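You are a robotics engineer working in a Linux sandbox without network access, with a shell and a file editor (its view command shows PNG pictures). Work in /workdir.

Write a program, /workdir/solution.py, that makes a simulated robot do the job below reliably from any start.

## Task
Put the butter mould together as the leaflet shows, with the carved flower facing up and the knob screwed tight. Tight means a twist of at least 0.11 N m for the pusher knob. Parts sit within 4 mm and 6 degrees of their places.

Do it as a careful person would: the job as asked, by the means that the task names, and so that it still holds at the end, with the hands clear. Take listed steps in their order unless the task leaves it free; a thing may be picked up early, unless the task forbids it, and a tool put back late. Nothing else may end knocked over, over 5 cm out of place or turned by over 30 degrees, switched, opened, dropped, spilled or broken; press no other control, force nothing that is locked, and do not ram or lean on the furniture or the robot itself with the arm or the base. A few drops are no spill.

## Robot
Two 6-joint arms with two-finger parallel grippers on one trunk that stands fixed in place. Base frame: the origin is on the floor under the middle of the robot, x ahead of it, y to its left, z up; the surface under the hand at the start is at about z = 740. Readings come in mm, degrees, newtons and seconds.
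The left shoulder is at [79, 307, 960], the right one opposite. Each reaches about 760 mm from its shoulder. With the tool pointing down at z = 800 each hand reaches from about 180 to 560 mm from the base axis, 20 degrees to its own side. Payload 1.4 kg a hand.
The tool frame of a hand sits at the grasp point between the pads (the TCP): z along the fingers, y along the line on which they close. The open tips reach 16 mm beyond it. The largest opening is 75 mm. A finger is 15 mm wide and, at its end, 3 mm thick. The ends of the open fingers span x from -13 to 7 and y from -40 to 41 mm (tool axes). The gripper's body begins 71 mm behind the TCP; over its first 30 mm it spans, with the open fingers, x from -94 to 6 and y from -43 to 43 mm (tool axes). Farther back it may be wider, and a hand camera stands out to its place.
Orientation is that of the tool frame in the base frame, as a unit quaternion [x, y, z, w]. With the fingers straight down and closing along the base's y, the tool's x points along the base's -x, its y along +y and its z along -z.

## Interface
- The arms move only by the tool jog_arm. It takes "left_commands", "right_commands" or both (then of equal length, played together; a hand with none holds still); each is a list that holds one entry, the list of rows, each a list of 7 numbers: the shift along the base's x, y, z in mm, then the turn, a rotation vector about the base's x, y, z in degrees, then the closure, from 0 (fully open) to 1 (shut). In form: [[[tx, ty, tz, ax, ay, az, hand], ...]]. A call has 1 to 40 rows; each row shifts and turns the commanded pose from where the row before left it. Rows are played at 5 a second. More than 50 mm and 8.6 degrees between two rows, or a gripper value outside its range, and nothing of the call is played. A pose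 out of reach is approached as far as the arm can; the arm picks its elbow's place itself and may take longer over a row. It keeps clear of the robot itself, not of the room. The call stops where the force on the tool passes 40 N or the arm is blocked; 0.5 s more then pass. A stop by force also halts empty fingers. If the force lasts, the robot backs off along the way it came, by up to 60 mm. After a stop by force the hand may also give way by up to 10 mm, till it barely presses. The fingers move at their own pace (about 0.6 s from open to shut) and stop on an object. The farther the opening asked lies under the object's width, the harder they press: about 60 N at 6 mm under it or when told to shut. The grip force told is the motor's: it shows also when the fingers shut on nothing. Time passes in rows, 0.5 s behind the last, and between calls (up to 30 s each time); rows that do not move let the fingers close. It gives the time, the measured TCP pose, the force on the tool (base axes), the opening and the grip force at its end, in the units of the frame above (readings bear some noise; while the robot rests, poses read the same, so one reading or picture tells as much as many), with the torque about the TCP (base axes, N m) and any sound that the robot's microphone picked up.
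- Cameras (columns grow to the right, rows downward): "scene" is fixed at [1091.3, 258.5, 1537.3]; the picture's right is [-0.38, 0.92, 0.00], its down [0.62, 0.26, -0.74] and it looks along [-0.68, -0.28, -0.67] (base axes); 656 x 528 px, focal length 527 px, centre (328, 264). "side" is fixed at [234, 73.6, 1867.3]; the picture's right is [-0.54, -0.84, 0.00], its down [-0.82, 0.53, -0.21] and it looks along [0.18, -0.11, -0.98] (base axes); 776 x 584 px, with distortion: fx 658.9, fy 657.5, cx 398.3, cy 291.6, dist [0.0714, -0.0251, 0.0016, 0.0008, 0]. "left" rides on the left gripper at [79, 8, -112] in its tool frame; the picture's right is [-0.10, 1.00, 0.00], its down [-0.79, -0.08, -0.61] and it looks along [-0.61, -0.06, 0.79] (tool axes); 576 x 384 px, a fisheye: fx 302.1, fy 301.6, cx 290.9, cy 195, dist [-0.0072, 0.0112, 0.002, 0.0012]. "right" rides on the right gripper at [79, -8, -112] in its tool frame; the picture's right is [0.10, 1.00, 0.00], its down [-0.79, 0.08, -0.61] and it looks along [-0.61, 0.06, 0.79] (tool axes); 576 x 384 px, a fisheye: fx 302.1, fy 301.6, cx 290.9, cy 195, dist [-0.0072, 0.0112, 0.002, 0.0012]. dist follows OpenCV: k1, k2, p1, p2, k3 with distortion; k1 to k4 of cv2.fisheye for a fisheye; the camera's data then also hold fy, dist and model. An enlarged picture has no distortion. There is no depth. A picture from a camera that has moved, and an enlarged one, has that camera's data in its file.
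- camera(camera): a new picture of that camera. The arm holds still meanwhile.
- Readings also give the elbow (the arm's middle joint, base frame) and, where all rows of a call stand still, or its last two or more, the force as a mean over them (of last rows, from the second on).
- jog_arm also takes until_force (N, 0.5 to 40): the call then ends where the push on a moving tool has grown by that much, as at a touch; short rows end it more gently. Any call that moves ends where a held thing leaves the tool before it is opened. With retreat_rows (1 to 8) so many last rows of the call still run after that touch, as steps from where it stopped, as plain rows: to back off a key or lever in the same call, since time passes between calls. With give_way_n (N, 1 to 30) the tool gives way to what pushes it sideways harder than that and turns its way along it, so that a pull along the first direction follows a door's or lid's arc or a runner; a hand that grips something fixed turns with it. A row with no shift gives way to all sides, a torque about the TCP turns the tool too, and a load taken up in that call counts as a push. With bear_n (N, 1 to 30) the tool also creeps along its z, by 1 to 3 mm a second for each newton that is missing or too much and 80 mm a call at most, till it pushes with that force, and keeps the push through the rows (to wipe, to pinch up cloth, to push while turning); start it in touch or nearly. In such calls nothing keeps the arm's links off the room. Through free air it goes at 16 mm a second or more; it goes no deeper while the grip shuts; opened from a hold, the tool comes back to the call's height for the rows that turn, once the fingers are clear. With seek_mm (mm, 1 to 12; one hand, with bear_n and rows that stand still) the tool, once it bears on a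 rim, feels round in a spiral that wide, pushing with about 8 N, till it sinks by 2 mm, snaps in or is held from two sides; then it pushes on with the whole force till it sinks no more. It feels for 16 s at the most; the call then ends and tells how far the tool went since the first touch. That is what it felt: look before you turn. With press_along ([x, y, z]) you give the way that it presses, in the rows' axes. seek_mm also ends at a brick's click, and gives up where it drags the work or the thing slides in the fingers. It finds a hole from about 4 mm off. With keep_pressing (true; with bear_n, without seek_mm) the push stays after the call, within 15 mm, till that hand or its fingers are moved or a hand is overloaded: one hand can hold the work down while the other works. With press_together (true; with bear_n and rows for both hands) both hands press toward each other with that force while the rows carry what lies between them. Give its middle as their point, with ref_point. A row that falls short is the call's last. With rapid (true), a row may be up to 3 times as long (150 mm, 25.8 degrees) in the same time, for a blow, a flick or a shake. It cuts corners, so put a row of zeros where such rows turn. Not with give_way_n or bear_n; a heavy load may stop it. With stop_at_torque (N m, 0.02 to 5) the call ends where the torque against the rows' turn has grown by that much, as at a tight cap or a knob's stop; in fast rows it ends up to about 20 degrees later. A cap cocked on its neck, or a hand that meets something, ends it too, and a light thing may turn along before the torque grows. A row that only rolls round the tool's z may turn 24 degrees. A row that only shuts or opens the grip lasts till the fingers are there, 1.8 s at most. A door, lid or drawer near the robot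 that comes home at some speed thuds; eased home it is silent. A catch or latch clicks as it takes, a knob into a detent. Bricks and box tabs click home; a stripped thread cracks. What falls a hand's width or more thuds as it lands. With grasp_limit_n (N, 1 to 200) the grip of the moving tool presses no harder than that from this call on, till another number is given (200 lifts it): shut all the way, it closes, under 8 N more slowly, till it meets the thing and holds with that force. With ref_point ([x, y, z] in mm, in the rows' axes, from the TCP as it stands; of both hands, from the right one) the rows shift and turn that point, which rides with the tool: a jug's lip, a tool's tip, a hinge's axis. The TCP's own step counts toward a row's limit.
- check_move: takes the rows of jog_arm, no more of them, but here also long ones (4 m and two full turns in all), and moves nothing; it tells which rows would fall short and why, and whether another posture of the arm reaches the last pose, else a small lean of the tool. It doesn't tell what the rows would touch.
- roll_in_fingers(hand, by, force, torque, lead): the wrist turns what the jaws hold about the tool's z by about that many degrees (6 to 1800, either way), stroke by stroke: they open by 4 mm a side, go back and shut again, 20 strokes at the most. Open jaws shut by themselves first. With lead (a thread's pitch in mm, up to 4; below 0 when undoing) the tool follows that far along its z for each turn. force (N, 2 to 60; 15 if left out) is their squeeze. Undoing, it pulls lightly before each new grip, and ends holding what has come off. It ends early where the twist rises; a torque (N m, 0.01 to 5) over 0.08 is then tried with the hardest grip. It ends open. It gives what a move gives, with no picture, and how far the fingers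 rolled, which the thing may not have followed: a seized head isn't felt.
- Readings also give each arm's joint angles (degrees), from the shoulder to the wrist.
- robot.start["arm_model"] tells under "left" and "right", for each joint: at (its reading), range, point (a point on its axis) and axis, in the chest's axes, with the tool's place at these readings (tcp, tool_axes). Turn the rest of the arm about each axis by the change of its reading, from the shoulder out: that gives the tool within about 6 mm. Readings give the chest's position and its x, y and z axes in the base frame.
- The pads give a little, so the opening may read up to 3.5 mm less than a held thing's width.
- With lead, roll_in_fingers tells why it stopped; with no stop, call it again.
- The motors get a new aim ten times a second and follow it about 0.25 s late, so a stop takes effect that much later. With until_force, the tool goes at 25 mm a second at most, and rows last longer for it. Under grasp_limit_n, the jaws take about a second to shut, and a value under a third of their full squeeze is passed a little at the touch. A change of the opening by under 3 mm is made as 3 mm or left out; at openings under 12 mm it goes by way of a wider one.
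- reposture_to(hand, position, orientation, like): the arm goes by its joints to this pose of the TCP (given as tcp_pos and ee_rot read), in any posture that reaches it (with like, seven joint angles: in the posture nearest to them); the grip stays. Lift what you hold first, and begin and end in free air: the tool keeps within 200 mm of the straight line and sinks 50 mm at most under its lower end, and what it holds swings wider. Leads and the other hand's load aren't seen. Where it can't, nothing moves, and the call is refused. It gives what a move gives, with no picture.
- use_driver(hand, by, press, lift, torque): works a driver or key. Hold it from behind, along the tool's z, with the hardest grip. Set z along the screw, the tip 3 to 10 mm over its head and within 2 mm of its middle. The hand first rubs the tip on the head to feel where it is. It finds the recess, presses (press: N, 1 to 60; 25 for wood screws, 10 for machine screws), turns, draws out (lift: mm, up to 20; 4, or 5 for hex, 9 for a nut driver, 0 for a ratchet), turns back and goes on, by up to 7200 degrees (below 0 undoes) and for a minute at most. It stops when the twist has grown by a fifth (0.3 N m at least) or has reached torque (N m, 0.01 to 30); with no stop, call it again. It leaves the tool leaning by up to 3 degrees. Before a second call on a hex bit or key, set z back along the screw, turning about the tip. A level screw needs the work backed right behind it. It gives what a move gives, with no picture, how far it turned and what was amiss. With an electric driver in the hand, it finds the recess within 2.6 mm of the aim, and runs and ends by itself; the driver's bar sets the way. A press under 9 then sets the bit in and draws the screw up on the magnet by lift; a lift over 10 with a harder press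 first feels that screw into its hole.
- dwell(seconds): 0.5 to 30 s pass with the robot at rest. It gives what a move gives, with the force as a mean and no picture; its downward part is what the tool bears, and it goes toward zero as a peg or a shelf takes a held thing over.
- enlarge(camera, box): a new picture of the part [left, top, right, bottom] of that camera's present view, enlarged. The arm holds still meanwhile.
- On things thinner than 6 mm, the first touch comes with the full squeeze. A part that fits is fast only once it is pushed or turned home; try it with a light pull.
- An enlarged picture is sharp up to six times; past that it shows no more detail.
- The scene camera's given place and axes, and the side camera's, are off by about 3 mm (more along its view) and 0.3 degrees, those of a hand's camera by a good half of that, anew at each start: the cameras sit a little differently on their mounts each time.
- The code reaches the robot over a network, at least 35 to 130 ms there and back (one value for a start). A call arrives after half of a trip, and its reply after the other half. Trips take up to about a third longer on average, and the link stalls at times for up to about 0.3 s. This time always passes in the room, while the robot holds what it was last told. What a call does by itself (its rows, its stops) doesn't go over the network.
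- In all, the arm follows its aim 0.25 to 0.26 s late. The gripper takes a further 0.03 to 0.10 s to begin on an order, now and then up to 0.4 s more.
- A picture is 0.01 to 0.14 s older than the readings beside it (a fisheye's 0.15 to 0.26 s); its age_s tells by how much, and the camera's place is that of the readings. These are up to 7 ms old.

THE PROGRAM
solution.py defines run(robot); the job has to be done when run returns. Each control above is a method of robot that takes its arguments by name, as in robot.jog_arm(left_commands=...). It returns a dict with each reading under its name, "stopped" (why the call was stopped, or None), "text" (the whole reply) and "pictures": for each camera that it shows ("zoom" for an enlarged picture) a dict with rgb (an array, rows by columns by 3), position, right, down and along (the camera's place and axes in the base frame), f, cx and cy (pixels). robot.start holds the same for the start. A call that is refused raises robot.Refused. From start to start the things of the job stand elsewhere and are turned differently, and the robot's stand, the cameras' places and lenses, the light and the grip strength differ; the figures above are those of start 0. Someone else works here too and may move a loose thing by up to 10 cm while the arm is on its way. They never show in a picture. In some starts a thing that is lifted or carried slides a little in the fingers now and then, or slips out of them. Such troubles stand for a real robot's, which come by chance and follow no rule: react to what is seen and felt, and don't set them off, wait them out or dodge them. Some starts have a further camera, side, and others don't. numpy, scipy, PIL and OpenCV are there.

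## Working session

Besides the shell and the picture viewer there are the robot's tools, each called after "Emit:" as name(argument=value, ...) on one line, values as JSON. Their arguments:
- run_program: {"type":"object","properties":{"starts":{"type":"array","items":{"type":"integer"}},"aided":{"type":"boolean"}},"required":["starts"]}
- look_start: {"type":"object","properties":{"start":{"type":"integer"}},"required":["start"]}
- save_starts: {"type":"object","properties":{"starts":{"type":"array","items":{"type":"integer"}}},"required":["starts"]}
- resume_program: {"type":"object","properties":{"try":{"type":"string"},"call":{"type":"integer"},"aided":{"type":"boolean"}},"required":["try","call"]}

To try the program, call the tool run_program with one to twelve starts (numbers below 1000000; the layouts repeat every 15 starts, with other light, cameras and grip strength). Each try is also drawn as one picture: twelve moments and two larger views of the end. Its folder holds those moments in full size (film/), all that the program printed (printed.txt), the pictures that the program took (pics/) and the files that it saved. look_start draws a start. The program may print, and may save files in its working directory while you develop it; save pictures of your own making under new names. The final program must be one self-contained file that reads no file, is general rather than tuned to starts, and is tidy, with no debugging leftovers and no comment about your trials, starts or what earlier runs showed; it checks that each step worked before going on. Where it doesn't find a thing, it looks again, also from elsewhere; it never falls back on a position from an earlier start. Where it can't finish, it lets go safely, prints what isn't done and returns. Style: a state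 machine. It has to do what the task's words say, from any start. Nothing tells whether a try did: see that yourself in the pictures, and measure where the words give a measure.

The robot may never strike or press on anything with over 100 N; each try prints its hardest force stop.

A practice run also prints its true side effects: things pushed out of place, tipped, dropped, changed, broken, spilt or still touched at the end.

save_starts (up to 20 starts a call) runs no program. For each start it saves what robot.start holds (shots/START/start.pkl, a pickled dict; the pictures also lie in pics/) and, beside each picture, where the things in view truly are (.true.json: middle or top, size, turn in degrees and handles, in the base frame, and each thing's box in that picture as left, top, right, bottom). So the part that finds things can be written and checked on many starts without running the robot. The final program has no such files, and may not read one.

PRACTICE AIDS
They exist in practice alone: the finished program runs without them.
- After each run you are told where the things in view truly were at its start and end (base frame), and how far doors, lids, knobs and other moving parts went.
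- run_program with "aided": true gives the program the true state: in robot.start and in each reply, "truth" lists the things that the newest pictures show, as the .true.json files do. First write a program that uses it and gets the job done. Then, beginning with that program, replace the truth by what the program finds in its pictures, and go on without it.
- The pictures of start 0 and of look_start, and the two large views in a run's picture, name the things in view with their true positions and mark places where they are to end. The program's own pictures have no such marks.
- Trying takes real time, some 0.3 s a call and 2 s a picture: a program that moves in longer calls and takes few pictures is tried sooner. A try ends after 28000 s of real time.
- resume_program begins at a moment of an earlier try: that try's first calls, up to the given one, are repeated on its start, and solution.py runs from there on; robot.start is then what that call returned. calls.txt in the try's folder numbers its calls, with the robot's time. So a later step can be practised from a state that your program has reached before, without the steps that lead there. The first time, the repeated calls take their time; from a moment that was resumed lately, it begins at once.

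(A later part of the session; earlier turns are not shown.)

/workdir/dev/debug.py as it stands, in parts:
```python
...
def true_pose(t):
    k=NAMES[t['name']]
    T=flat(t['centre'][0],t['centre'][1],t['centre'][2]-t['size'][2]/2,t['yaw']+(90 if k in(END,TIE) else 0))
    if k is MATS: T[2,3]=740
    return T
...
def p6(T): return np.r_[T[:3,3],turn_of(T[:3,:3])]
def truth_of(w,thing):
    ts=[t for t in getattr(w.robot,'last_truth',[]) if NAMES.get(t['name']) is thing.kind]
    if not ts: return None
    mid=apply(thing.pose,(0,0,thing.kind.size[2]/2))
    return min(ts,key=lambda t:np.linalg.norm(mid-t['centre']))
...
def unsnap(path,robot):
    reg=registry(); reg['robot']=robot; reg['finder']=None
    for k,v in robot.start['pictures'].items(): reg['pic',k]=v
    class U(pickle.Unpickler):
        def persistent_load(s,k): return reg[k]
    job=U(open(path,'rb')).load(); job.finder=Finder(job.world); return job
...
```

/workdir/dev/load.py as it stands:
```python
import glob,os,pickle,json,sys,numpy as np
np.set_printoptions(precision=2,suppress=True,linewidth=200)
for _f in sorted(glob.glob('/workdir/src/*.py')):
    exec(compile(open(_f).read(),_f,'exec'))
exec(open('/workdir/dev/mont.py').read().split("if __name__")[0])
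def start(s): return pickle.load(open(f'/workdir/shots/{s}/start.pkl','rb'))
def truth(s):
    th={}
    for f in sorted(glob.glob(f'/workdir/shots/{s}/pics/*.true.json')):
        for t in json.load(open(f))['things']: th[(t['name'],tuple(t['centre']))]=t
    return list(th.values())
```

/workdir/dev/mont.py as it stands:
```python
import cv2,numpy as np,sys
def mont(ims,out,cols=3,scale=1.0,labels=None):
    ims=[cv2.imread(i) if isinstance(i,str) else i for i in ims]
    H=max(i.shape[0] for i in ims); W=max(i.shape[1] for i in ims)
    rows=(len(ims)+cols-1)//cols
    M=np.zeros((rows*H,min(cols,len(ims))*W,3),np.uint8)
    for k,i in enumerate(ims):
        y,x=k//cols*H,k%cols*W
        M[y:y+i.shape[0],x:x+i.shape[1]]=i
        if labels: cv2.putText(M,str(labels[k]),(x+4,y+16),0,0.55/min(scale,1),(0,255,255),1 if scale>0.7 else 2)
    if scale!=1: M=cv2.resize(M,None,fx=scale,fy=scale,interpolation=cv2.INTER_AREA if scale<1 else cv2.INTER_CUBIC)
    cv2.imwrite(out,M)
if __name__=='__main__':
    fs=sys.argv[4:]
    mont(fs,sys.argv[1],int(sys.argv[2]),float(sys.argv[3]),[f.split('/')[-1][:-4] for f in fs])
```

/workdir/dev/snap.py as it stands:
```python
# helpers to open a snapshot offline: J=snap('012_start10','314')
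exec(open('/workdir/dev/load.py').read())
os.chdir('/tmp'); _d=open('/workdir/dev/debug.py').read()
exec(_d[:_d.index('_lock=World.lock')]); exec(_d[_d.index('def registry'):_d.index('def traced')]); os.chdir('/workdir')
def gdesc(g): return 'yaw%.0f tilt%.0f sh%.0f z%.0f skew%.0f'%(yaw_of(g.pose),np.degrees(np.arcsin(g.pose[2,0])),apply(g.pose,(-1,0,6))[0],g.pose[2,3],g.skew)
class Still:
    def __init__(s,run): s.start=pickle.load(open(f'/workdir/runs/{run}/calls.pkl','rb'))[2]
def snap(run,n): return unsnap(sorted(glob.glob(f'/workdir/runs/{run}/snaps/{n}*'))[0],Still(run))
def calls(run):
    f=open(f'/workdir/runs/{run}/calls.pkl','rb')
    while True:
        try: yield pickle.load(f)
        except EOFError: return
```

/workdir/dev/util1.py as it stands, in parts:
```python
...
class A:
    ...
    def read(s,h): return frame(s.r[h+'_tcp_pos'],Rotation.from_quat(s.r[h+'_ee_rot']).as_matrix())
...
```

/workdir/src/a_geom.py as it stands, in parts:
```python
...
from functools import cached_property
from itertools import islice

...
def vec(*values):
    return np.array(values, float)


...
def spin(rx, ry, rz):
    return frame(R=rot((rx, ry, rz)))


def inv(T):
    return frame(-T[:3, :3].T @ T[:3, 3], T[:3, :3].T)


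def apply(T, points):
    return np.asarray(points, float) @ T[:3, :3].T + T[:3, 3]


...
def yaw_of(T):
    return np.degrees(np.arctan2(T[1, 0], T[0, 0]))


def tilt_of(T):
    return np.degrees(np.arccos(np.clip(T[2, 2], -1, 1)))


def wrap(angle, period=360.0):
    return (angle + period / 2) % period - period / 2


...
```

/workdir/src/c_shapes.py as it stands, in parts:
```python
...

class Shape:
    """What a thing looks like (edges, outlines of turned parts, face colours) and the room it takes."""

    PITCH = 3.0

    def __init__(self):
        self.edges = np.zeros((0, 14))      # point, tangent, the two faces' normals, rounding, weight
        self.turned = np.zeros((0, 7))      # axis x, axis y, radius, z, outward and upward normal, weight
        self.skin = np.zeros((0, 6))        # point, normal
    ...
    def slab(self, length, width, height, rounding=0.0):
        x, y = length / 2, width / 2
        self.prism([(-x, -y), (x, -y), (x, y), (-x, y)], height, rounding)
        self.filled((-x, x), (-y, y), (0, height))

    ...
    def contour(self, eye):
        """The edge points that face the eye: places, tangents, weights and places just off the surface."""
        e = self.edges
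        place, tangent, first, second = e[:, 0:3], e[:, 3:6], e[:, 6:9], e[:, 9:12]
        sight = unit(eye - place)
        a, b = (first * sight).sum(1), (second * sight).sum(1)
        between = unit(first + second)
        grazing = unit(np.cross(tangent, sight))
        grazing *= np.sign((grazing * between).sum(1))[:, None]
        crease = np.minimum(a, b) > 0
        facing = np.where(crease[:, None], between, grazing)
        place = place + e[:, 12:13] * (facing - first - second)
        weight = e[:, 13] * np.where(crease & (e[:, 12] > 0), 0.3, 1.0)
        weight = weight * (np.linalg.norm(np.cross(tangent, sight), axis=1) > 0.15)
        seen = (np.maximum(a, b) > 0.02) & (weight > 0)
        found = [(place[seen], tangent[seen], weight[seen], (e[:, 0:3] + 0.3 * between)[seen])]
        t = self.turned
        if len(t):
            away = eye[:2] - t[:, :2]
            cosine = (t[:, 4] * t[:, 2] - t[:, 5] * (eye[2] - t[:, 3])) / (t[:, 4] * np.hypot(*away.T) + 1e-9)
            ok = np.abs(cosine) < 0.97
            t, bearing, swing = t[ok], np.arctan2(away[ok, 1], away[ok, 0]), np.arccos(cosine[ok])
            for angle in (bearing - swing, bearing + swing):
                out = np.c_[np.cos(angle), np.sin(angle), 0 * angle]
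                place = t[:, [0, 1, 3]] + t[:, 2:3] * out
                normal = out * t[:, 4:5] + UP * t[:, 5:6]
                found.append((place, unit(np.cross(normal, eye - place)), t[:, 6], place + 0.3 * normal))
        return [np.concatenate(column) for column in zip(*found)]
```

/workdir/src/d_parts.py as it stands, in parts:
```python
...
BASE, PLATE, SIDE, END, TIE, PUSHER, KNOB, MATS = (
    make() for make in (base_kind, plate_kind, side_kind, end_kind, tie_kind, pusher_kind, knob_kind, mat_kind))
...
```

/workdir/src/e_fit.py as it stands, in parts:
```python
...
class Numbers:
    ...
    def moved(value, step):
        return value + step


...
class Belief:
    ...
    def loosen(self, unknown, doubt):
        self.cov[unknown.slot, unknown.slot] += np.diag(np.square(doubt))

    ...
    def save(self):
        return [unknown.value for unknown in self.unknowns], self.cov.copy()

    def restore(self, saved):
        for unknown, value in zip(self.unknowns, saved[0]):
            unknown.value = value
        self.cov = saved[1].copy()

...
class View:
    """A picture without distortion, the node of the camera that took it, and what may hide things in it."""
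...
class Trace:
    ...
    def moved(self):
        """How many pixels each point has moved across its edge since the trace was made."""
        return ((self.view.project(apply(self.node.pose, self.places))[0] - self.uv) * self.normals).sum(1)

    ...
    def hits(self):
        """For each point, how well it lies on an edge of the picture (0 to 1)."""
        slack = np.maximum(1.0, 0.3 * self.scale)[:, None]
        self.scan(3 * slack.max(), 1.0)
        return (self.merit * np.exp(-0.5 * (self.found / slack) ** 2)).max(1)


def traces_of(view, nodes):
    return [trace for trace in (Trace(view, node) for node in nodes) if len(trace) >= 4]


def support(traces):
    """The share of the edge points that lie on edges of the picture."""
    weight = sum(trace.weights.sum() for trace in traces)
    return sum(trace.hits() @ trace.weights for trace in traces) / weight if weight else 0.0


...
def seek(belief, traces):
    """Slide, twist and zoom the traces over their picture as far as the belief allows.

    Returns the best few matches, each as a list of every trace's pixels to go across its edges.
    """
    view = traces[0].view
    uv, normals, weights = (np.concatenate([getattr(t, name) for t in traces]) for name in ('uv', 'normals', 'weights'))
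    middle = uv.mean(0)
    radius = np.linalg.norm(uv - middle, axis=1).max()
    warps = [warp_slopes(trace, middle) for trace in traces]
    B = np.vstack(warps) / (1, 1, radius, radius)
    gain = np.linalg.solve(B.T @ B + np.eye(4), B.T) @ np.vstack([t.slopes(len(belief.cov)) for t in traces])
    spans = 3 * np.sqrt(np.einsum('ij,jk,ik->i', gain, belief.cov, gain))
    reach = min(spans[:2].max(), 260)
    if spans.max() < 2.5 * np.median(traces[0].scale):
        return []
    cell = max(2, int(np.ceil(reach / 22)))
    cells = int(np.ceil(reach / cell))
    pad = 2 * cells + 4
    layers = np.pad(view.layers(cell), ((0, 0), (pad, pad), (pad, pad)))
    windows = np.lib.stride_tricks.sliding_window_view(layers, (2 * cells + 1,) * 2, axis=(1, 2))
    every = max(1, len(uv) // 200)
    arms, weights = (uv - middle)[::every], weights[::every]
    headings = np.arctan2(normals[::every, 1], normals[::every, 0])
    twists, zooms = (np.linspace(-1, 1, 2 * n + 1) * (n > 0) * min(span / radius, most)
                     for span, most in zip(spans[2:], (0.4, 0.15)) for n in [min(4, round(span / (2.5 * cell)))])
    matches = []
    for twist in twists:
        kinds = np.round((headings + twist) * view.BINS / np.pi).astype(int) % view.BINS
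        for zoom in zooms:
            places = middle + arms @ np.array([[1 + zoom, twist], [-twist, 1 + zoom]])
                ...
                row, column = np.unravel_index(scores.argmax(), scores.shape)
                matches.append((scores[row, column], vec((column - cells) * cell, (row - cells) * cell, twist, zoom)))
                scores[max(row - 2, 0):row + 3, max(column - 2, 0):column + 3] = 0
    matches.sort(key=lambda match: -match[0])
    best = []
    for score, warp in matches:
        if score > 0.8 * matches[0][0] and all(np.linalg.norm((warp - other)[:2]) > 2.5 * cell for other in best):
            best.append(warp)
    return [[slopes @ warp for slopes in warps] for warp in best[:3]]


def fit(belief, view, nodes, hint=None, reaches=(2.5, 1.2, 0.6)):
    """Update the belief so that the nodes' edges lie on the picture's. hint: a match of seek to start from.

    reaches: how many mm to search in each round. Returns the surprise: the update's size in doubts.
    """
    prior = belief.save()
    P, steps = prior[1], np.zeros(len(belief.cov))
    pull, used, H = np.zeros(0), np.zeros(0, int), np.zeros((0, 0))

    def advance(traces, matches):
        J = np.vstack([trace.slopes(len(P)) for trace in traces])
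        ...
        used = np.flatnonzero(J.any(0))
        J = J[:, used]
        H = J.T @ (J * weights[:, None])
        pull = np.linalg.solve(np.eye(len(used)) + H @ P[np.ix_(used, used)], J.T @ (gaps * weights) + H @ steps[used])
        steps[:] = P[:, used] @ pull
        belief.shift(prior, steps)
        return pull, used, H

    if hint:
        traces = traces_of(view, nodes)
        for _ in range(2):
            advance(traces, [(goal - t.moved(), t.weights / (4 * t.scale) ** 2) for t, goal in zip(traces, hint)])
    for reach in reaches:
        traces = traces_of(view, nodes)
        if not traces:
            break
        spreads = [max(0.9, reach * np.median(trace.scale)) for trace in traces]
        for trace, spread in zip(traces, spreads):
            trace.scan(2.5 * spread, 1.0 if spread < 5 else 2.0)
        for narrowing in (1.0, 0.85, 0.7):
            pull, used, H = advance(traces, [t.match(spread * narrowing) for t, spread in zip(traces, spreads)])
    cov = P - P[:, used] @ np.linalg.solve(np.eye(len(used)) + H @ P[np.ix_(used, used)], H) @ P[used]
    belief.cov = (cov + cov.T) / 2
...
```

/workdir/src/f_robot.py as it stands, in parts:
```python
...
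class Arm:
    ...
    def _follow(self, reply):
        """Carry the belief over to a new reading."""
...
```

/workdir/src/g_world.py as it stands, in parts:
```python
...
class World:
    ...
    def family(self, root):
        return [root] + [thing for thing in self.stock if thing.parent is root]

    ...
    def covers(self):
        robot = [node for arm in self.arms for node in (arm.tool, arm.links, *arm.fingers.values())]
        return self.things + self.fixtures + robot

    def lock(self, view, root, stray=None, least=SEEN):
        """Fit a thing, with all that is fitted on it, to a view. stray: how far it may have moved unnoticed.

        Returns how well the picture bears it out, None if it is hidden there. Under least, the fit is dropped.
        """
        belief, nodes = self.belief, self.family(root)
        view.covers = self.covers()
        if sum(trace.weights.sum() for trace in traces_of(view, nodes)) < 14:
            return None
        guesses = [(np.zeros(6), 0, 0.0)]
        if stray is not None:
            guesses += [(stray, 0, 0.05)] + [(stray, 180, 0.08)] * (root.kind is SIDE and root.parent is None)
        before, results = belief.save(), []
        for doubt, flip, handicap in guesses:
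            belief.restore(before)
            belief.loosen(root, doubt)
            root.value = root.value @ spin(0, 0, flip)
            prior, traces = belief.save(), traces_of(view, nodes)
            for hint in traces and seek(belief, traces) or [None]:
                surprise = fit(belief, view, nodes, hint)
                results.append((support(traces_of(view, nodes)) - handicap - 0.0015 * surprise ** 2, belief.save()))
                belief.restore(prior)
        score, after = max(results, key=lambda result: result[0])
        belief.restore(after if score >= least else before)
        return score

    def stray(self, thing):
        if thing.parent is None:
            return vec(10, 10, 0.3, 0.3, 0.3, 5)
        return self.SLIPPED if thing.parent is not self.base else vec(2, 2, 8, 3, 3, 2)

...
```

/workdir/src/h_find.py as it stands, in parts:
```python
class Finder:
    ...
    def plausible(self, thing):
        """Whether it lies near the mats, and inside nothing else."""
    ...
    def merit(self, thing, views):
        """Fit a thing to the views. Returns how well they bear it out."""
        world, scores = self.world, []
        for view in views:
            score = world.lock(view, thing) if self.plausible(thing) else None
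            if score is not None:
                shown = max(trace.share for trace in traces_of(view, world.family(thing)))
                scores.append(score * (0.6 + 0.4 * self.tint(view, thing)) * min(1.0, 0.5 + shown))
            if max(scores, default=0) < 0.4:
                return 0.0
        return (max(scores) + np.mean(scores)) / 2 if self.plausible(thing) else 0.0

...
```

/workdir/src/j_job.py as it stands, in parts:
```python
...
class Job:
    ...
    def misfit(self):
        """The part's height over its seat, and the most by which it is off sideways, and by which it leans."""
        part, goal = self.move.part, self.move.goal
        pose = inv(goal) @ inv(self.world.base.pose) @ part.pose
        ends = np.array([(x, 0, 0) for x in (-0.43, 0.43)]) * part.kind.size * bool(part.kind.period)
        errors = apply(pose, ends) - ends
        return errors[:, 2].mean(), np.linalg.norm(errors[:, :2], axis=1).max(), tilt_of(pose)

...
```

View /tmp/m.png

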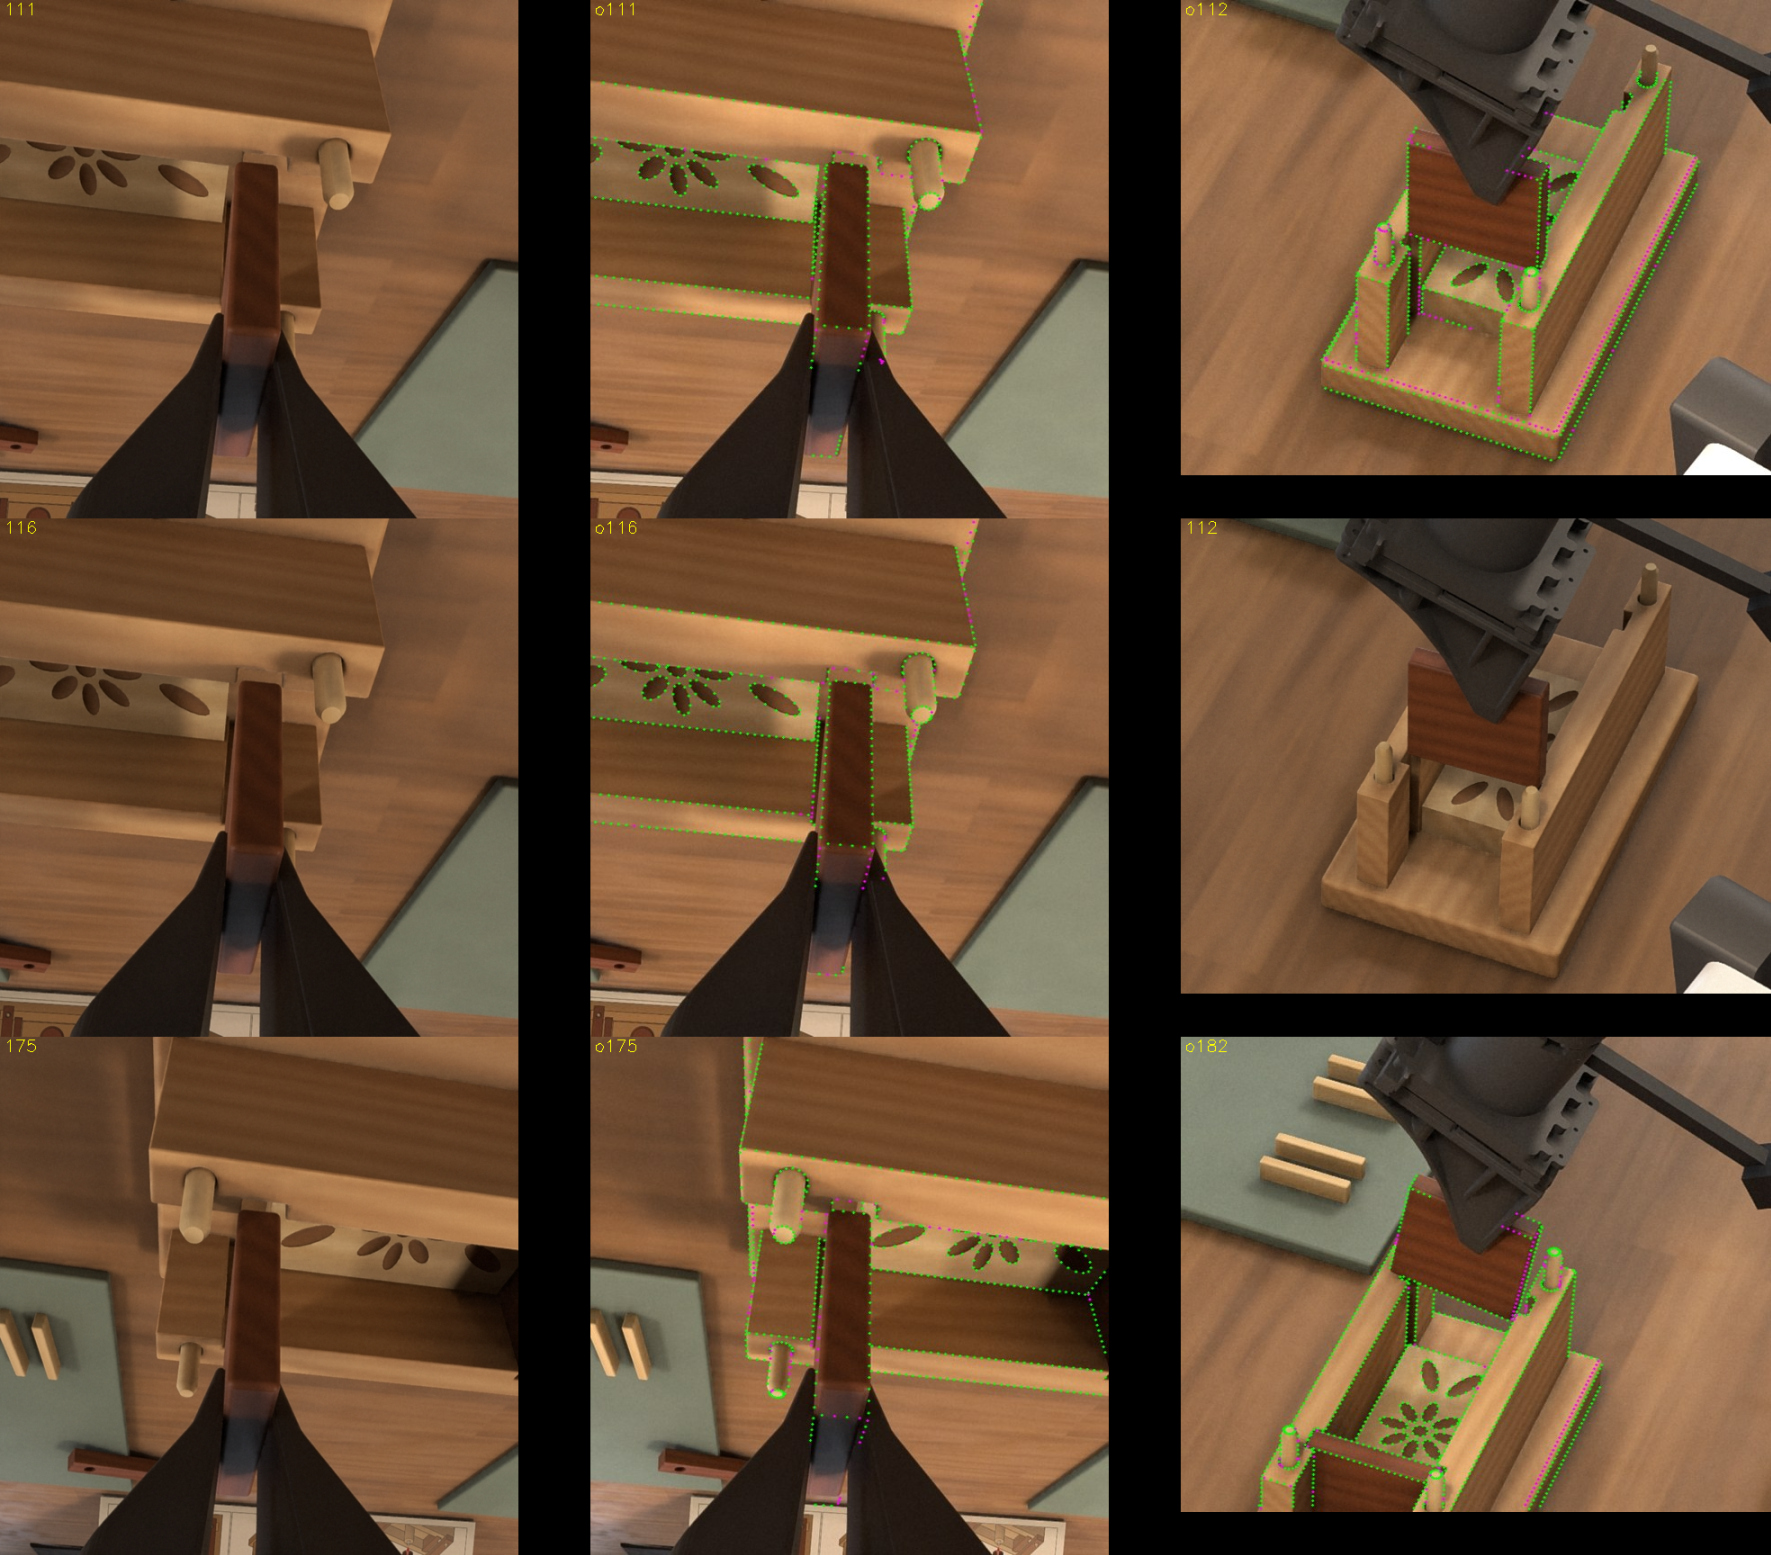

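```bash
cd /workdir && rm -rf bak/src_015 && cp -r src bak/src_015 && python3 - <<'EOF'
import re
def sub(path, old, new, count=1):
    s=open(path).read(); assert s.count(old)>=1, (path, old); open(path,'w').write(s.replace(old,new) if count==0 else s.replace(old,new,count))
sub('src/a_geom.py','from itertools import islice','from itertools import islice, product')
sub('src/e_fit.py','''def support(traces):
    """The share of the edge points that lie on edges of the picture."""
    weight = sum(trace.weights.sum() for trace in traces)
    return sum(trace.hits() @ trace.weights for trace in traces) / weight if weight else 0.0
''','''def balanced(traces):
    """The traces' weights, raised for edges of a rare direction: a board's short ends count like its long sides."""
    normals, weights = (np.concatenate([getattr(trace, name) for trace in traces]) for name in ('normals', 'weights'))
    spread = normals.T @ (normals * weights[:, None]) / weights.sum() + 0.1 * np.eye(2)
    weights = weights * (np.linalg.solve(spread, normals.T).T * normals).sum(1)
    return weights / weights.sum()


def support(traces):
    """The share of the edge points that lie on edges of the picture."""
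    return balanced(traces) @ np.concatenate([trace.hits() for trace in traces]) if traces else 0.0
''')
sub('src/e_fit.py','''    Returns the best few matches, each as a list of every trace's pixels to go across its edges.
    """
    view = traces[0].view
    uv, normals, weights = (np.concatenate([getattr(t, name) for t in traces]) for name in ('uv', 'normals', 'weights'))
''','''    Returns the best few matches, each as a list of pairs: a trace, and the pixels to go across its edges.
    """
    if not traces:
        return []
    view = traces[0].view
    uv, normals = (np.concatenate([getattr(trace, name) for trace in traces]) for name in ('uv', 'normals'))
''')
sub('src/e_fit.py','arms, weights = (uv - middle)[::every], weights[::every]','arms, weights = (uv - middle)[::every], balanced(traces)[::every]')
sub('src/e_fit.py','return [[slopes @ warp for slopes in warps] for warp in best[:3]]','return [[(trace, slopes @ warp) for trace, slopes in zip(traces, warps)] for warp in best[:3]]')
sub('src/e_fit.py','''def fit(belief, view, nodes, hint=None, reaches=(2.5, 1.2, 0.6)):
    """Update the belief so that the nodes' edges lie on the picture's. hint: a match of seek to start from.
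''','''def fit(belief, views, nodes, hint=(), reaches=(2.5, 1.2, 0.6)):
    """Update the belief so that the nodes' edges lie on the pictures'. hint: matches of seek to start from.
''')
sub('src/e_fit.py','''    if hint:
        traces = traces_of(view, nodes)
        for _ in range(2):
            advance(traces, [(goal - t.moved(), t.weights / (4 * t.scale) ** 2) for t, goal in zip(traces, hint)])
    for reach in reaches:
        traces = traces_of(view, nodes)
''','''    for _ in range(2 if hint else 0):
        advance([t for t, _ in hint], [(goal - t.moved(), t.weights / (4 * t.scale) ** 2) for t, goal in hint])
    for reach in reaches:
        traces = [trace for view in views for trace in traces_of(view, nodes)]
''')
s=open('src/g_world.py').read()
a=s.index('    def lock(self'); b=s.index('    def stray(self')
s=s[:a]+'''    def lock(self, views, root, stray=None, least=SEEN):
        """Fit a thing, with all that is fitted on it, to views. stray: how far it may have moved unnoticed.

        Returns how well the best view bears it out (None if it is hidden; under least, the fit is dropped),
        and how many views agree, less one if it has strayed.
        """
        belief, nodes = self.belief, self.family(root)
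        for view in views:
            view.covers = self.covers()
        views = [view for view in views if sum(trace.weights.sum() for trace in traces_of(view, nodes)) >= 14]
        if not views:
            return None, 0
        guesses = [(np.zeros(6), 0, 0.0)]
        if stray is not None:
            guesses += [(stray, 0, 0.05)] + [(stray, 180, 0.08)] * (root.kind is SIDE and root.parent is None)
        before, results = belief.save(), []
        for doubt, flip, handicap in guesses:
            belief.restore(before)
            belief.loosen(root, doubt)
            root.value = root.value @ spin(0, 0, flip)
            prior = belief.save()
            for hints in product(*(seek(belief, traces_of(view, nodes))[:4 - len(views)] or [[]] for view in views)):
                penalty = 0.0015 * fit(belief, views, nodes, sum(hints, [])) ** 2
                scores = np.array([support(traces_of(view, nodes)) for view in views]) - penalty
                results.append((scores.mean() - handicap, scores, handicap > 0, belief.save()))
                belief.restore(prior)
        _, scores, strayed, after = max(results, key=lambda result: result[0])
        belief.restore(after if scores.max() >= least else before)
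        return scores.max(), (scores >= self.SEEN).sum() - strayed

'''+s[b:]
open('src/g_world.py','w').write(s)
sub('src/h_find.py','score = world.lock(view, thing) if self.plausible(thing) else None','score = world.lock([view], thing)[0] if self.plausible(thing) else None')
EOF
cat > dev/track.py <<'EOF'
# replay the tracking of a held part offline: python3 dev/track.py run n0 n1
exec(open('/workdir/dev/snap.py').read())
import time
def track(run,n0,n1,quiet=False):
    J=snap(run,'%03d_carry'%n0) if glob.glob(f'/workdir/runs/{run}/snaps/%03d_carry*'%n0) else snap(run,'%03d'%n0); w=J.world; m=J.move
    cams={c.name:c for c in w.fixed_cameras+[a.camera for a in w.arms]}
    group=[]; out=[]
    def flush(n):
        if not group: return
        touching=J.misfit()[0]<m.part.kind.entry+1
        w.belief.loosen(m.part, vec(0.2, 0.05, 0.2, 0.1, 0.2, 0.1) * (1 + 2 * touching))
        w.belief.loosen(w.base, vec(0.2, 0.2, 0.02, 0.02, 0.02, 0.1) * (1 + 5 * touching))
        t0=time.time()
        for v in group: w.belief.loosen(v.camera,(0.1,0.1,0.1,0.01,0.01,0.01))
        rb=w.lock(group,w.base,w.stray(w.base)); rp=w.lock(group,m.part,w.stray(m.part))
        a,b=truth_of(w,m.part),truth_of(w,w.base); est=p6(inv(m.goal)@inv(w.base.pose)@m.part.pose); k=m.part.kind
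        if a and b:
            B=true_pose(b)
            if abs(wrap(yaw_of(B)-yaw_of(w.base.pose)))>90: B=B@spin(0,0,180)
            tr=apply(inv(m.goal)@inv(B),a['centre']); e=apply(inv(m.goal)@inv(w.base.pose)@m.part.pose,(0,0,k.size[2]/2))-tr
            ey=wrap(yaw_of(m.part.pose)-yaw_of(w.base.pose)-yaw_of(true_pose(a))+yaw_of(B),k.period or 1e-3)
            out.append(np.r_[e,ey,tilt_of(inv(w.base.pose)@m.part.pose)-a['tilt']])
            if not quiet: print(n-1,len(group),'base %.2f %d'%(rb[0] or 0,rb[1]),'part %.2f %d'%(rp[0] or 0,rp[1]),est.round(1),'err',out[-1].round(1),'%.1fs'%(time.time()-t0))
        group.clear()
    for n,(name,kw,r) in enumerate(calls(run)):
        if n<=n0: continue
        if n>n1: break
        if name=='enlarge':
            if 'truth' in r: w.robot.last_truth=r['truth']
            group.append(View(r['pictures']['zoom'],cams[kw['camera']].node))
        else:
            flush(n)
            for a in w.arms:
                if a.name+'_commands' in kw: a._follow(r)
    flush(n)
    return np.array(out)
if __name__=='__main__' and len(sys.argv)>3:
    o=track(sys.argv[1],int(sys.argv[2]),int(sys.argv[3])); print('rms',np.sqrt((o**2).mean(0)))
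EOF
(python3 dev/track.py 012_start10 106 139 > /tmp/a.txt 2>&1 &  python3 dev/track.py 012_start10 151 198 > /tmp/b.txt 2>&1; wait); cat /tmp/a.txt /tmp/b.txt; grep -n "^== " runs/012_start11/log.txt | cut -c1-120 | awk '{printf "%s %s %s; ", $2,$3,$4}'
```

```text
109 2 base 0.74 2 part 0.63 2 [ -3.   -2.9 106.   -0.1   0.8   0.2] err [ 1.5 -0.3 -0.5 -0.8 -0.2] 2.8s
112 2 base 0.77 2 part 0.60 2 [-1.3 -2.7 64.1 -0.   0.3  0.6] err [ 0.9 -0.2 -0.4 -1.4 -0.7] 2.4s
114 1 base 0.79 1 part 0.72 0 [ 1.9  1.  63.   0.9 -1.1  2. ] err [ 2.4 -0.  -1.5 -1.   0.5] 1.0s
116 1 base 0.76 1 part 0.78 1 [ 0.5  0.1 63.7  0.   0.2 -0.1] err [ 2.7 -0.4 -1.8 -1.1 -0.8] 1.2s
118 1 base 0.76 1 part 0.66 0 [ 3.8 -0.1 65.4  0.8 -3.7 -0.3] err [ 3.   0.   6.9 -1.3 -0.3] 1.0s
121 2 base 0.78 2 part 0.55 1 [-6.2 -0.9 55.7 -0.7  8.8 -1.1] err [ 1.5 -1.  -0.1 -1.2 -0.2] 2.2s
123 1 base 0.77 1 part 0.71 0 [-1.4 -0.5 65.5  0.3  0.8  0.9] err [ 1.1 -1.1  2.  -1.1 -0.2] 1.2s
125 1 base 0.78 1 part 0.84 0 [ 1.7  0.2 61.2  0.4 -1.2  0.1] err [ 2.1 -0.5 -1.3 -0.9  1.3] 1.0s
128 2 base 0.77 2 part 0.62 2 [ 1.5  0.5 61.   0.2 -0.5 -0.7] err [ 1.3 -1.2 -0.5 -0.7  0.5] 2.5s
130 1 base 0.79 1 part 0.81 0 [ 0.6  1.5 64.3  0.8  0.7  1.3] err [ 1.1 -0.4 -0.2 -0.7  0.1] 1.2s
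132 1 base 0.77 1 part 0.79 1 [-0.5 -1.4 64.6  0.1  0.3 -0.3] err [ 1.7 -0.9  0.1 -0.3 -0.7] 1.2s
135 1 base 0.76 1 part 0.77 1 [ 0.2 -0.6 52.6 -0.6 -0.4 -0.1] err [ 2.1 -0.8  0.1 -1.1 -0.3] 0.9s
137 1 base 0.75 1 part 0.75 0 [ 1.3 -0.6 32.1 -1.1 -4.1  0.6] err [ 0.2 -0.5  9.5  0.7  3.3] 0.9s
139 1 base 0.75 1 part 0.00 0 [ 3.2 -0.6  9.2 -0.8 -4.3  0.8] err [0.  0.2 8.6 0.8 4.4] 0.5s
rms [1.8 0.7 4.  1.  1.6]
154 2 base 0.68 2 part 0.63 2 [  0.4  -2.1 108.6  -0.2   0.1   0. ] err [ 0.3 -0.5 -0.9 -1.   0.2] 2.9s
157 2 base 0.74 2 part 0.55 2 [-2.2 -1.3 65.1  0.1 -0.1  1.6] err [-0.3 -0.8 -0.4 -0.4 -0.9] 2.2s
159 1 base 0.77 1 part 0.77 0 [ 3.   0.6 62.5  0.7 -0.6  1.5] err [ 1.6 -0.2 -2.1 -0.5 -0.1] 0.9s
161 1 base 0.78 1 part 0.83 1 [-1.   1.  64.3  0.3  0.1  0.3] err [ 1.   0.4 -1.2 -0.7 -0.7] 0.9s
164 2 base 0.77 2 part 0.61 2 [-1.2 -0.5 65.3 -0.3  0.1 -1. ] err [-0.2 -0.8 -0.2 -1.  -0.6] 1.6s
166 1 base 0.78 1 part 0.79 0 [ 1.   1.  62.2  0.3 -0.6  1.8] err [ 1.6  0.4 -1.3 -0.2  0.7] 1.3s
168 1 base 0.79 1 part 0.81 1 [-0.4 -0.1 63.2  0.1  0.2  0.2] err [ 0.7  0.4 -1.3 -0.8 -0.8] 0.9s
170 1 base 0.79 1 part 0.73 0 [-0.6 -0.1 57.3  0.1  2.8  0.2] err [ 0.8  0.3 -1.2 -0.8 -0.2] 1.3s
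173 2 base 0.77 2 part 0.60 2 [-0.6 -1.4 65.1  0.1  0.4 -1.6] err [ 0.5 -1.  -0.4 -1.6 -0.6] 2.2s
175 1 base 0.77 1 part 0.79 0 [-0.6 -0.8 65.4  0.5 -1.7  1. ] err [-0.6 -0.5  0.9 -1.   1.7] 1.1s
177 1 base 0.77 1 part 0.73 0 [ 8.5  1.2 58.5  0.8 -5.7  0.1] err [ 1.4  0.3 -1.2 -0.9  0.8] 1.1s
179 1 base 0.70 1 part 0.76 0 [ 8.5  1.1 54.4 -0.3 -9.4  1. ] err [ 0.6  0.7 -1.5  1.1 -0.6] 1.2s
182 2 base 0.68 2 part 0.60 2 [ 7.8 -0.6 55.8 -0.5 -8.8 -0.6] err [ 0.3  0.2 -1.1  0.5 -0.2] 1.9s
184 1 base 0.79 1 part 0.80 0 [-3.1  1.9 71.8  1.5 -3.4  0.3] err [-3.9 -0.4  7.3  0.3  2.7] 0.7s
186 1 base 0.80 1 part 0.79 1 [-2.7  0.1 72.9  0.9 -3.3  1.1] err [-3.4 -0.9  6.4  1.1  2.4] 0.5s
189 2 base 0.79 2 part 0.64 1 [-1.4 -1.  64.7  0.   0.  -0.6] err [ 0.7 -0.5 -0.8 -0.6  0. ] 1.1s
191 1 base 0.79 1 part 0.80 0 [ 0.4  0.8 61.9  0.2  0.4  0.4] err [ 1.6  0.2 -1.6  0.4 -0.6] 0.5s
193 1 base 0.77 1 part 0.82 1 [ 0.8  0.1 52.5  0.   0.1  0.2] err [ 1.9 -0.4 -2.   0.2  0.1] 0.5s
195 1 base 0.85 1 part 0.75 1 [ 0.4  0.2 21.2  0.  -0.2  0.2] err [ 1.4 -0.3 -1.3  0.2  0.2] 0.6s
198 2 base 0.84 2 part 0.00 0 [ 1.3  0.3 -1.4 -0.  -0.1 -0. ] err [ 1.2 -0.2 -1.9 -0.   0.1] 1.1s
rms [1.5 0.5 2.5 0.8 1. ]
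survey fitted=0 n=0; choose fitted=0 n=8; approach fitted=0 n=8; grasp fitted=0 n=10; lift fitted=0 n=15; carry fitted=0 n=17; recover fitted=0 n=18; choose fitted=0 n=20; search fitted=0 n=20; choose fitted=0 n=23; approach fitted=0 n=23; grasp fitted=0 n=25; lift fitted=0 n=30; carry fitted=0 n=32; align fitted=0 n=35; insert fitted=0 n=40; release fitted=0 n=42; choose fitted=1 n=45; approach fitted=1 n=45; grasp fitted=1 n=47; lift fitted=1 n=52; carry fitted=1 n=54; align fitted=1 n=57; insert fitted=1 n=64; release fitted=1 n=70; choose fitted=2 n=73; approach fitted=2 n=73; grasp fitted=2 n=75; lift fitted=2 n=80; carry fitted=2 n=82; align fitted=2 n=86; insert fitted=2 n=96; align fitted=2 n=108; insert fitted=2 n=113; align fitted=2 n=125; insert fitted=2 n=130; align fitted=2 n=142; insert fitted=2 n=152; release fitted=2 n=158; choose fitted=3 n=161; approach fitted=3 n=161; grasp fitted=3 n=164; lift fitted=3 n=169; carry fitted=3 n=171; align fitted=3 n=174; insert fitted=3 n=181; release fitted=3 n=187; choose fitted=4 n=190; approach fitted=4 n=190; grasp fitted=4 n=192; lift fitted=4 n=197; carry fitted=4 n=199; align fitted=4 n=202; insert fitted=4 n=207; release fitted=4 n=215; choose fitted=5 n=218; approach fitted=5 n=218; grasp fitted=5 n=220; lift fitted=5 n=225; carry fitted=5 n=227; align fitted=5 n=230; insert fitted=5 n=237; release fitted=5 n=241; choose fitted=6 n=244; approach fitted=6 n=244; grasp fitted=6 n=246; lift fitted=6 n=251; carry fitted=6 n=253; align fitted=6 n=256; insert fitted=6 n=259; release fitted=6 n=263; choose fitted=7 n=266; approach fitted=7 n=266; grasp fitted=7 n=268; lift fitted=7 n=273; carry fitted=7 n=275; align fitted=7 n=278; insert fitted=7 n=284; release fitted=7 n=288; choose fitted=8 n=291; approach fitted=8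 n=291; grasp fitted=8 n=293; lift fitted=8 n=298; carry fitted=8 n=300; align fitted=8 n=303; screw fitted=8 n=306; release fitted=8 n=330; choose fitted=9 n=335; finish fitted=9 n=335; 
```

```bash
cd /workdir && cat > dev/pairs.py <<'EOF'
# collect (job state, views) for all two-view looks at a held part of a kind
exec(open('/workdir/dev/snap.py').read())
import time,copy
def pairs(run,kind):
    out=[]; cs=list(calls(run))
    for p in sorted(glob.glob(f'/workdir/runs/{run}/snaps/*_carry.pkl')):
        n0=int(os.path.basename(p)[:3]); J=unsnap(p,Still(run)); w=J.world; m=J.move
        if m.part.kind is not kind or not m.seated: continue
        n1=min(int(os.path.basename(q)[:3]) for q in glob.glob(f'/workdir/runs/{run}/snaps/*') if int(os.path.basename(q)[:3])>n0 and any(k in q for k in('release','recover','screw','thread')))
        cams={c.name:c for c in w.fixed_cameras+[a.camera for a in w.arms]}; group=[]
        for n in range(n0+1,n1+2):
            name,kw,r=cs[n]
            if name=='enlarge': group.append(View(r['pictures']['zoom'],cams[kw['camera']].node)); w.robot.last_truth=r.get('truth',[]); continue
            if group:
                w.belief.loosen(w.base, vec(0.4, 0.4, 0.02, 0.02, 0.02, 0.2))
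                w.lock(group,w.base,w.stray(w.base))
                if len(group)>1:
                    s=w.lock(group,m.part,w.stray(m.part))
                    out.append((n-1,J,w.belief.save(),group,[f.value for a in w.arms for f in a.fingers.values()]))
                group=[]
            for a in w.arms:
                if a.name+'_commands' in kw: a._follow(r)
    return out
def resid(P,shape,detail=False):
    tot=[]
    for n,J,b,views,fv in P:
        w=J.world; part=J.move.part; part.shape=shape; w.belief.restore(b); w.belief.loosen(part,(2,0.5,2,1,2,1))
        for v in views: v.covers=w.covers()
        fit(w.belief,views,[part],reaches=(1.2,0.6))
        tot.append([support(traces_of(v,[part])) for v in views[:2]])
    return np.array(tot) if detail else np.mean(tot,0)
EOF
cat > /tmp/e.py <<'EOF'
exec(open('/workdir/dev/pairs.py').read())
P=pairs('012_start10',END)+pairs('012_start11',END)
print([p[0] for p in P])
def mk(L,T,H,r,bev=False):
    s=Shape(); (s.bevelled_slab if bev else s.slab)(L,T,H,r); return s
print(resid(P,END.shape,True).T)
x=[65,12,60,1.0]
for k,vals in ((1,(11.4,11.7,12.0,12.3)),(3,(0.01,0.5,1.0,1.5,2.0)),(0,(64,64.5,65,65.5,66)),(2,(59,59.5,60,60.5,61))):
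    for v in vals:
        y=list(x); y[k]=v; print(y,resid(P,mk(*y)),flush=True)
for b in (0.5,1,1.5): print('bevel',b,resid(P,mk(65,12,60,b,True)))
EOF
time python3 /tmp/e.py
```

```text
[109, 112, 121, 128, 154, 157, 164, 173, 182, 189, 198, 174, 177, 202, 205, 213]
[[0.9 0.5 0.5 0.4 0.6 0.5 0.5 0.5 0.6 0.5 0.6 0.7 0.6 0.7 0.7 0.7]
 [0.8 0.7 0.6 0.6 0.8 0.6 0.6 0.7 0.7 0.6 0.7 0.9 0.7 0.8 0.5 0.5]]
[65, 11.4, 60, 1.0] [0.6 0.7]
[65, 11.7, 60, 1.0] [0.6 0.7]
[65, 12.0, 60, 1.0] [0.6 0.7]
[65, 12.3, 60, 1.0] [0.6 0.7]
[65, 12, 60, 0.01] [0.6 0.6]
[65, 12, 60, 0.5] [0.6 0.6]
[65, 12, 60, 1.0] [0.6 0.7]
[65, 12, 60, 1.5] [0.6 0.7]
[65, 12, 60, 2.0] [0.6 0.8]
[64, 12, 60, 1.0] [0.7 0.8]
[64.5, 12, 60, 1.0] [0.6 0.8]
[65, 12, 60, 1.0] [0.6 0.7]
[65.5, 12, 60, 1.0] [0.6 0.6]
[66, 12, 60, 1.0] [0.6 0.6]
[65, 12, 59, 1.0] [0.6 0.7]
[65, 12, 59.5, 1.0] [0.6 0.7]
[65, 12, 60, 1.0] [0.6 0.7]
[65, 12, 60.5, 1.0] [0.6 0.7]
[65, 12, 61, 1.0] [0.6 0.7]
bevel 0.5 [0.6 0.6]
bevel 1 [0.6 0.7]
bevel 1.5 [0.6 0.7]
real	0m41.619s
user	0m57.192s
sys	0m1.066s
```

```bash
cd /workdir && cat > /tmp/e.py <<'EOF'
exec(open('/workdir/dev/pairs.py').read())
np.set_printoptions(precision=3)
from scipy.optimize import minimize
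P=pairs('012_start10',END)+pairs('012_start11',END)
bev=sys.argv[1]=='b'
def mk(L,T,H,r):
    s=Shape(); (s.bevelled_slab if bev else s.slab)(L,T,H,max(r,0.01)); return s
def f(x):
    r=resid(P,mk(*x)); return -r.mean()
x0=np.array([64,12,60,1.5])
r=minimize(f,x0,method='Nelder-Mead',options=dict(initial_simplex=np.vstack([x0,x0+np.diag([-0.8,-0.3,-0.6,0.6])]),maxfev=90))
print(sys.argv[1],r.x,r.fun,resid(P,mk(*r.x)))
print(resid(P,mk(*r.x),True).T.round(2))
EOF
export OMP_NUM_THREADS=1 OPENBLAS_NUM_THREADS=1; (python3 /tmp/e.py b > /tmp/a.txt & python3 /tmp/e.py r > /tmp/b.txt; wait); cat /tmp/a.txt /tmp/b.txt
python3 - <<'EOF'
import pickle,cv2,numpy as np
f=open('/workdir/runs/012_start10/calls.pkl','rb'); im={}
for n in range(160):
    c=pickle.load(f)
    if n in(101,106,112,116): im[n]=list(c[2]['pictures'].values())[0]['rgb'][...,2::-1]
for n in im: print(n,im[n].shape)
a=cv2.resize(im[112][130:340,230:440],None,fx=4,fy=4,interpolation=cv2.INTER_CUBIC)
b=cv2.resize(im[116][150:420,190:400],None,fx=840/270,fy=840/270,interpolation=cv2.INTER_CUBIC)
cv2.imwrite('/tmp/m.png',np.clip(np.hstack([a,b]).astype(float)*1.5,0,255).astype(np.uint8))
EOF
```

```text
b [63.794 11.017 58.142 -2.552] -0.724857484459074 [0.689 0.761]
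[[0.96 0.78 0.68 0.72 0.53 0.64 0.62 0.68 0.64 0.66 0.73 0.61 0.68 0.89 0.61 0.59]
 [0.92 0.77 0.66 0.73 0.89 0.76 0.76 0.8  0.73 0.79 0.73 0.77 0.73 0.8  0.73 0.59]]
r [64.304 12.279 59.32   1.785] -0.7876754613198214 [0.75  0.825]
[[0.89 0.71 0.64 0.8  0.75 0.8  0.82 0.75 0.73 0.82 0.62 0.78 0.74 0.78 0.7  0.7 ]
 [0.86 0.89 0.74 0.8  0.94 0.87 0.88 0.88 0.85 0.87 0.7  0.84 0.75 0.85 0.77 0.71]]
101 (576, 576, 3)
106 (576, 576, 3)
112 (528, 656, 3)
116 (576, 576, 3)
```

View /tmp/m.png

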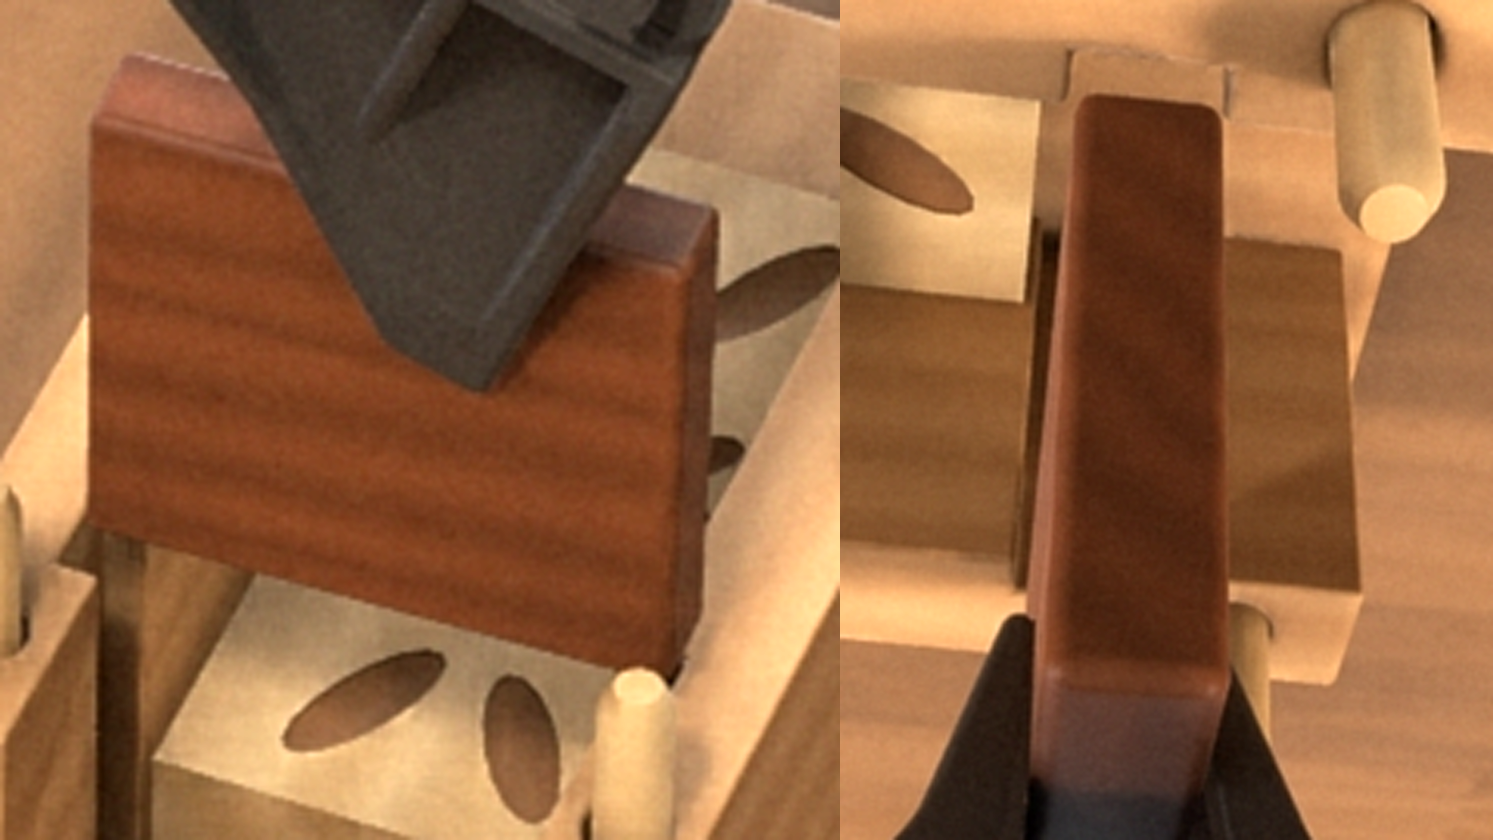

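```bash
cd /workdir && cat > /tmp/e.py <<'EOF'
exec(open('/workdir/dev/pairs.py').read())
np.set_printoptions(precision=3)
from scipy.optimize import minimize
import inspect
src=open('/workdir/src/c_shapes.py').read()
src=src[src.index('class Shape'):].replace('class Shape','class Cham').replace("place = place + e[:, 12:13] * (facing - first - second)",
 "place = place - e[:, 12:13] * np.where(crease[:,None], (first+second)/2, np.where(((facing*first).sum(1)>(facing*second).sum(1))[:,None], second, first))")
exec(src)
P=pairs('012_start10',END)+pairs('012_start11',END)
def mk(C,L,T,H,r):
    s=C(); s.slab(L,T,H,max(r,0.01)); return s
if sys.argv[1]=='b':
    for b in (0.8,1.1,1.4,1.7,2.0,2.4): print('cham',b,resid(P,mk(Cham,65,12,60,b)),flush=True)
    for b in (1.1,1.4,1.7): print('cham 64.4',b,resid(P,mk(Cham,64.4,12,60,b)),flush=True)
else:
    for b in (1.5,2.0,2.5,3): print('round',b,resid(P,mk(Shape,65,12,60,b)),resid(P,mk(Shape,64.4,12,60,b)),resid(P,mk(Shape,64.4,12,59.4,b)),flush=True)
EOF
export OMP_NUM_THREADS=1 OPENBLAS_NUM_THREADS=1; (python3 /tmp/e.py b > /tmp/a.txt & python3 /tmp/e.py r > /tmp/b.txt; wait); cat /tmp/a.txt /tmp/b.txt; python3 - <<'EOF'
exec(open('/workdir/dev/load.py').read())
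for t in truth(1): print(t['name'],t['size'])
EOF
```

```text
cham 0.8 [0.592 0.667]
cham 1.1 [0.603 0.716]
cham 1.4 [0.634 0.752]
cham 1.7 [0.661 0.768]
cham 2.0 [0.683 0.769]
cham 2.4 [0.691 0.763]
cham 64.4 1.1 [0.685 0.811]
cham 64.4 1.4 [0.703 0.82 ]
cham 64.4 1.7 [0.72  0.803]
round 1.5 [0.619 0.741] [0.684 0.815] [0.715 0.821]
round 2.0 [0.636 0.786] [0.707 0.819] [0.722 0.811]
round 2.5 [0.669 0.805] [0.709 0.79 ] [0.695 0.767]
round 3 [0.712 0.794] [0.684 0.74 ] [0.671 0.715]
butter mould base [200.0, 120.0, 101.0]
carved flower plate [107.0, 53.0, 18.0]
grooved side board [188.0, 16.0, 60.0]
end board [12.0, 65.0, 60.0]
tie bar [18.0, 104.0, 14.0]
grooved side board [188.0, 16.0, 60.0]
end board [12.0, 65.0, 60.0]
tie bar [18.0, 104.0, 14.0]
butter pusher [107.0, 53.0, 72.0]
pusher knob [42.0, 42.0, 36.0]
mould fittings board [300.0, 290.0, 21.0]
mould parts board [300.0, 290.0, 9.0]Traceback (most recent call last):
  File "<stdin>", line 2, in <module>
KeyError: 'size'
```

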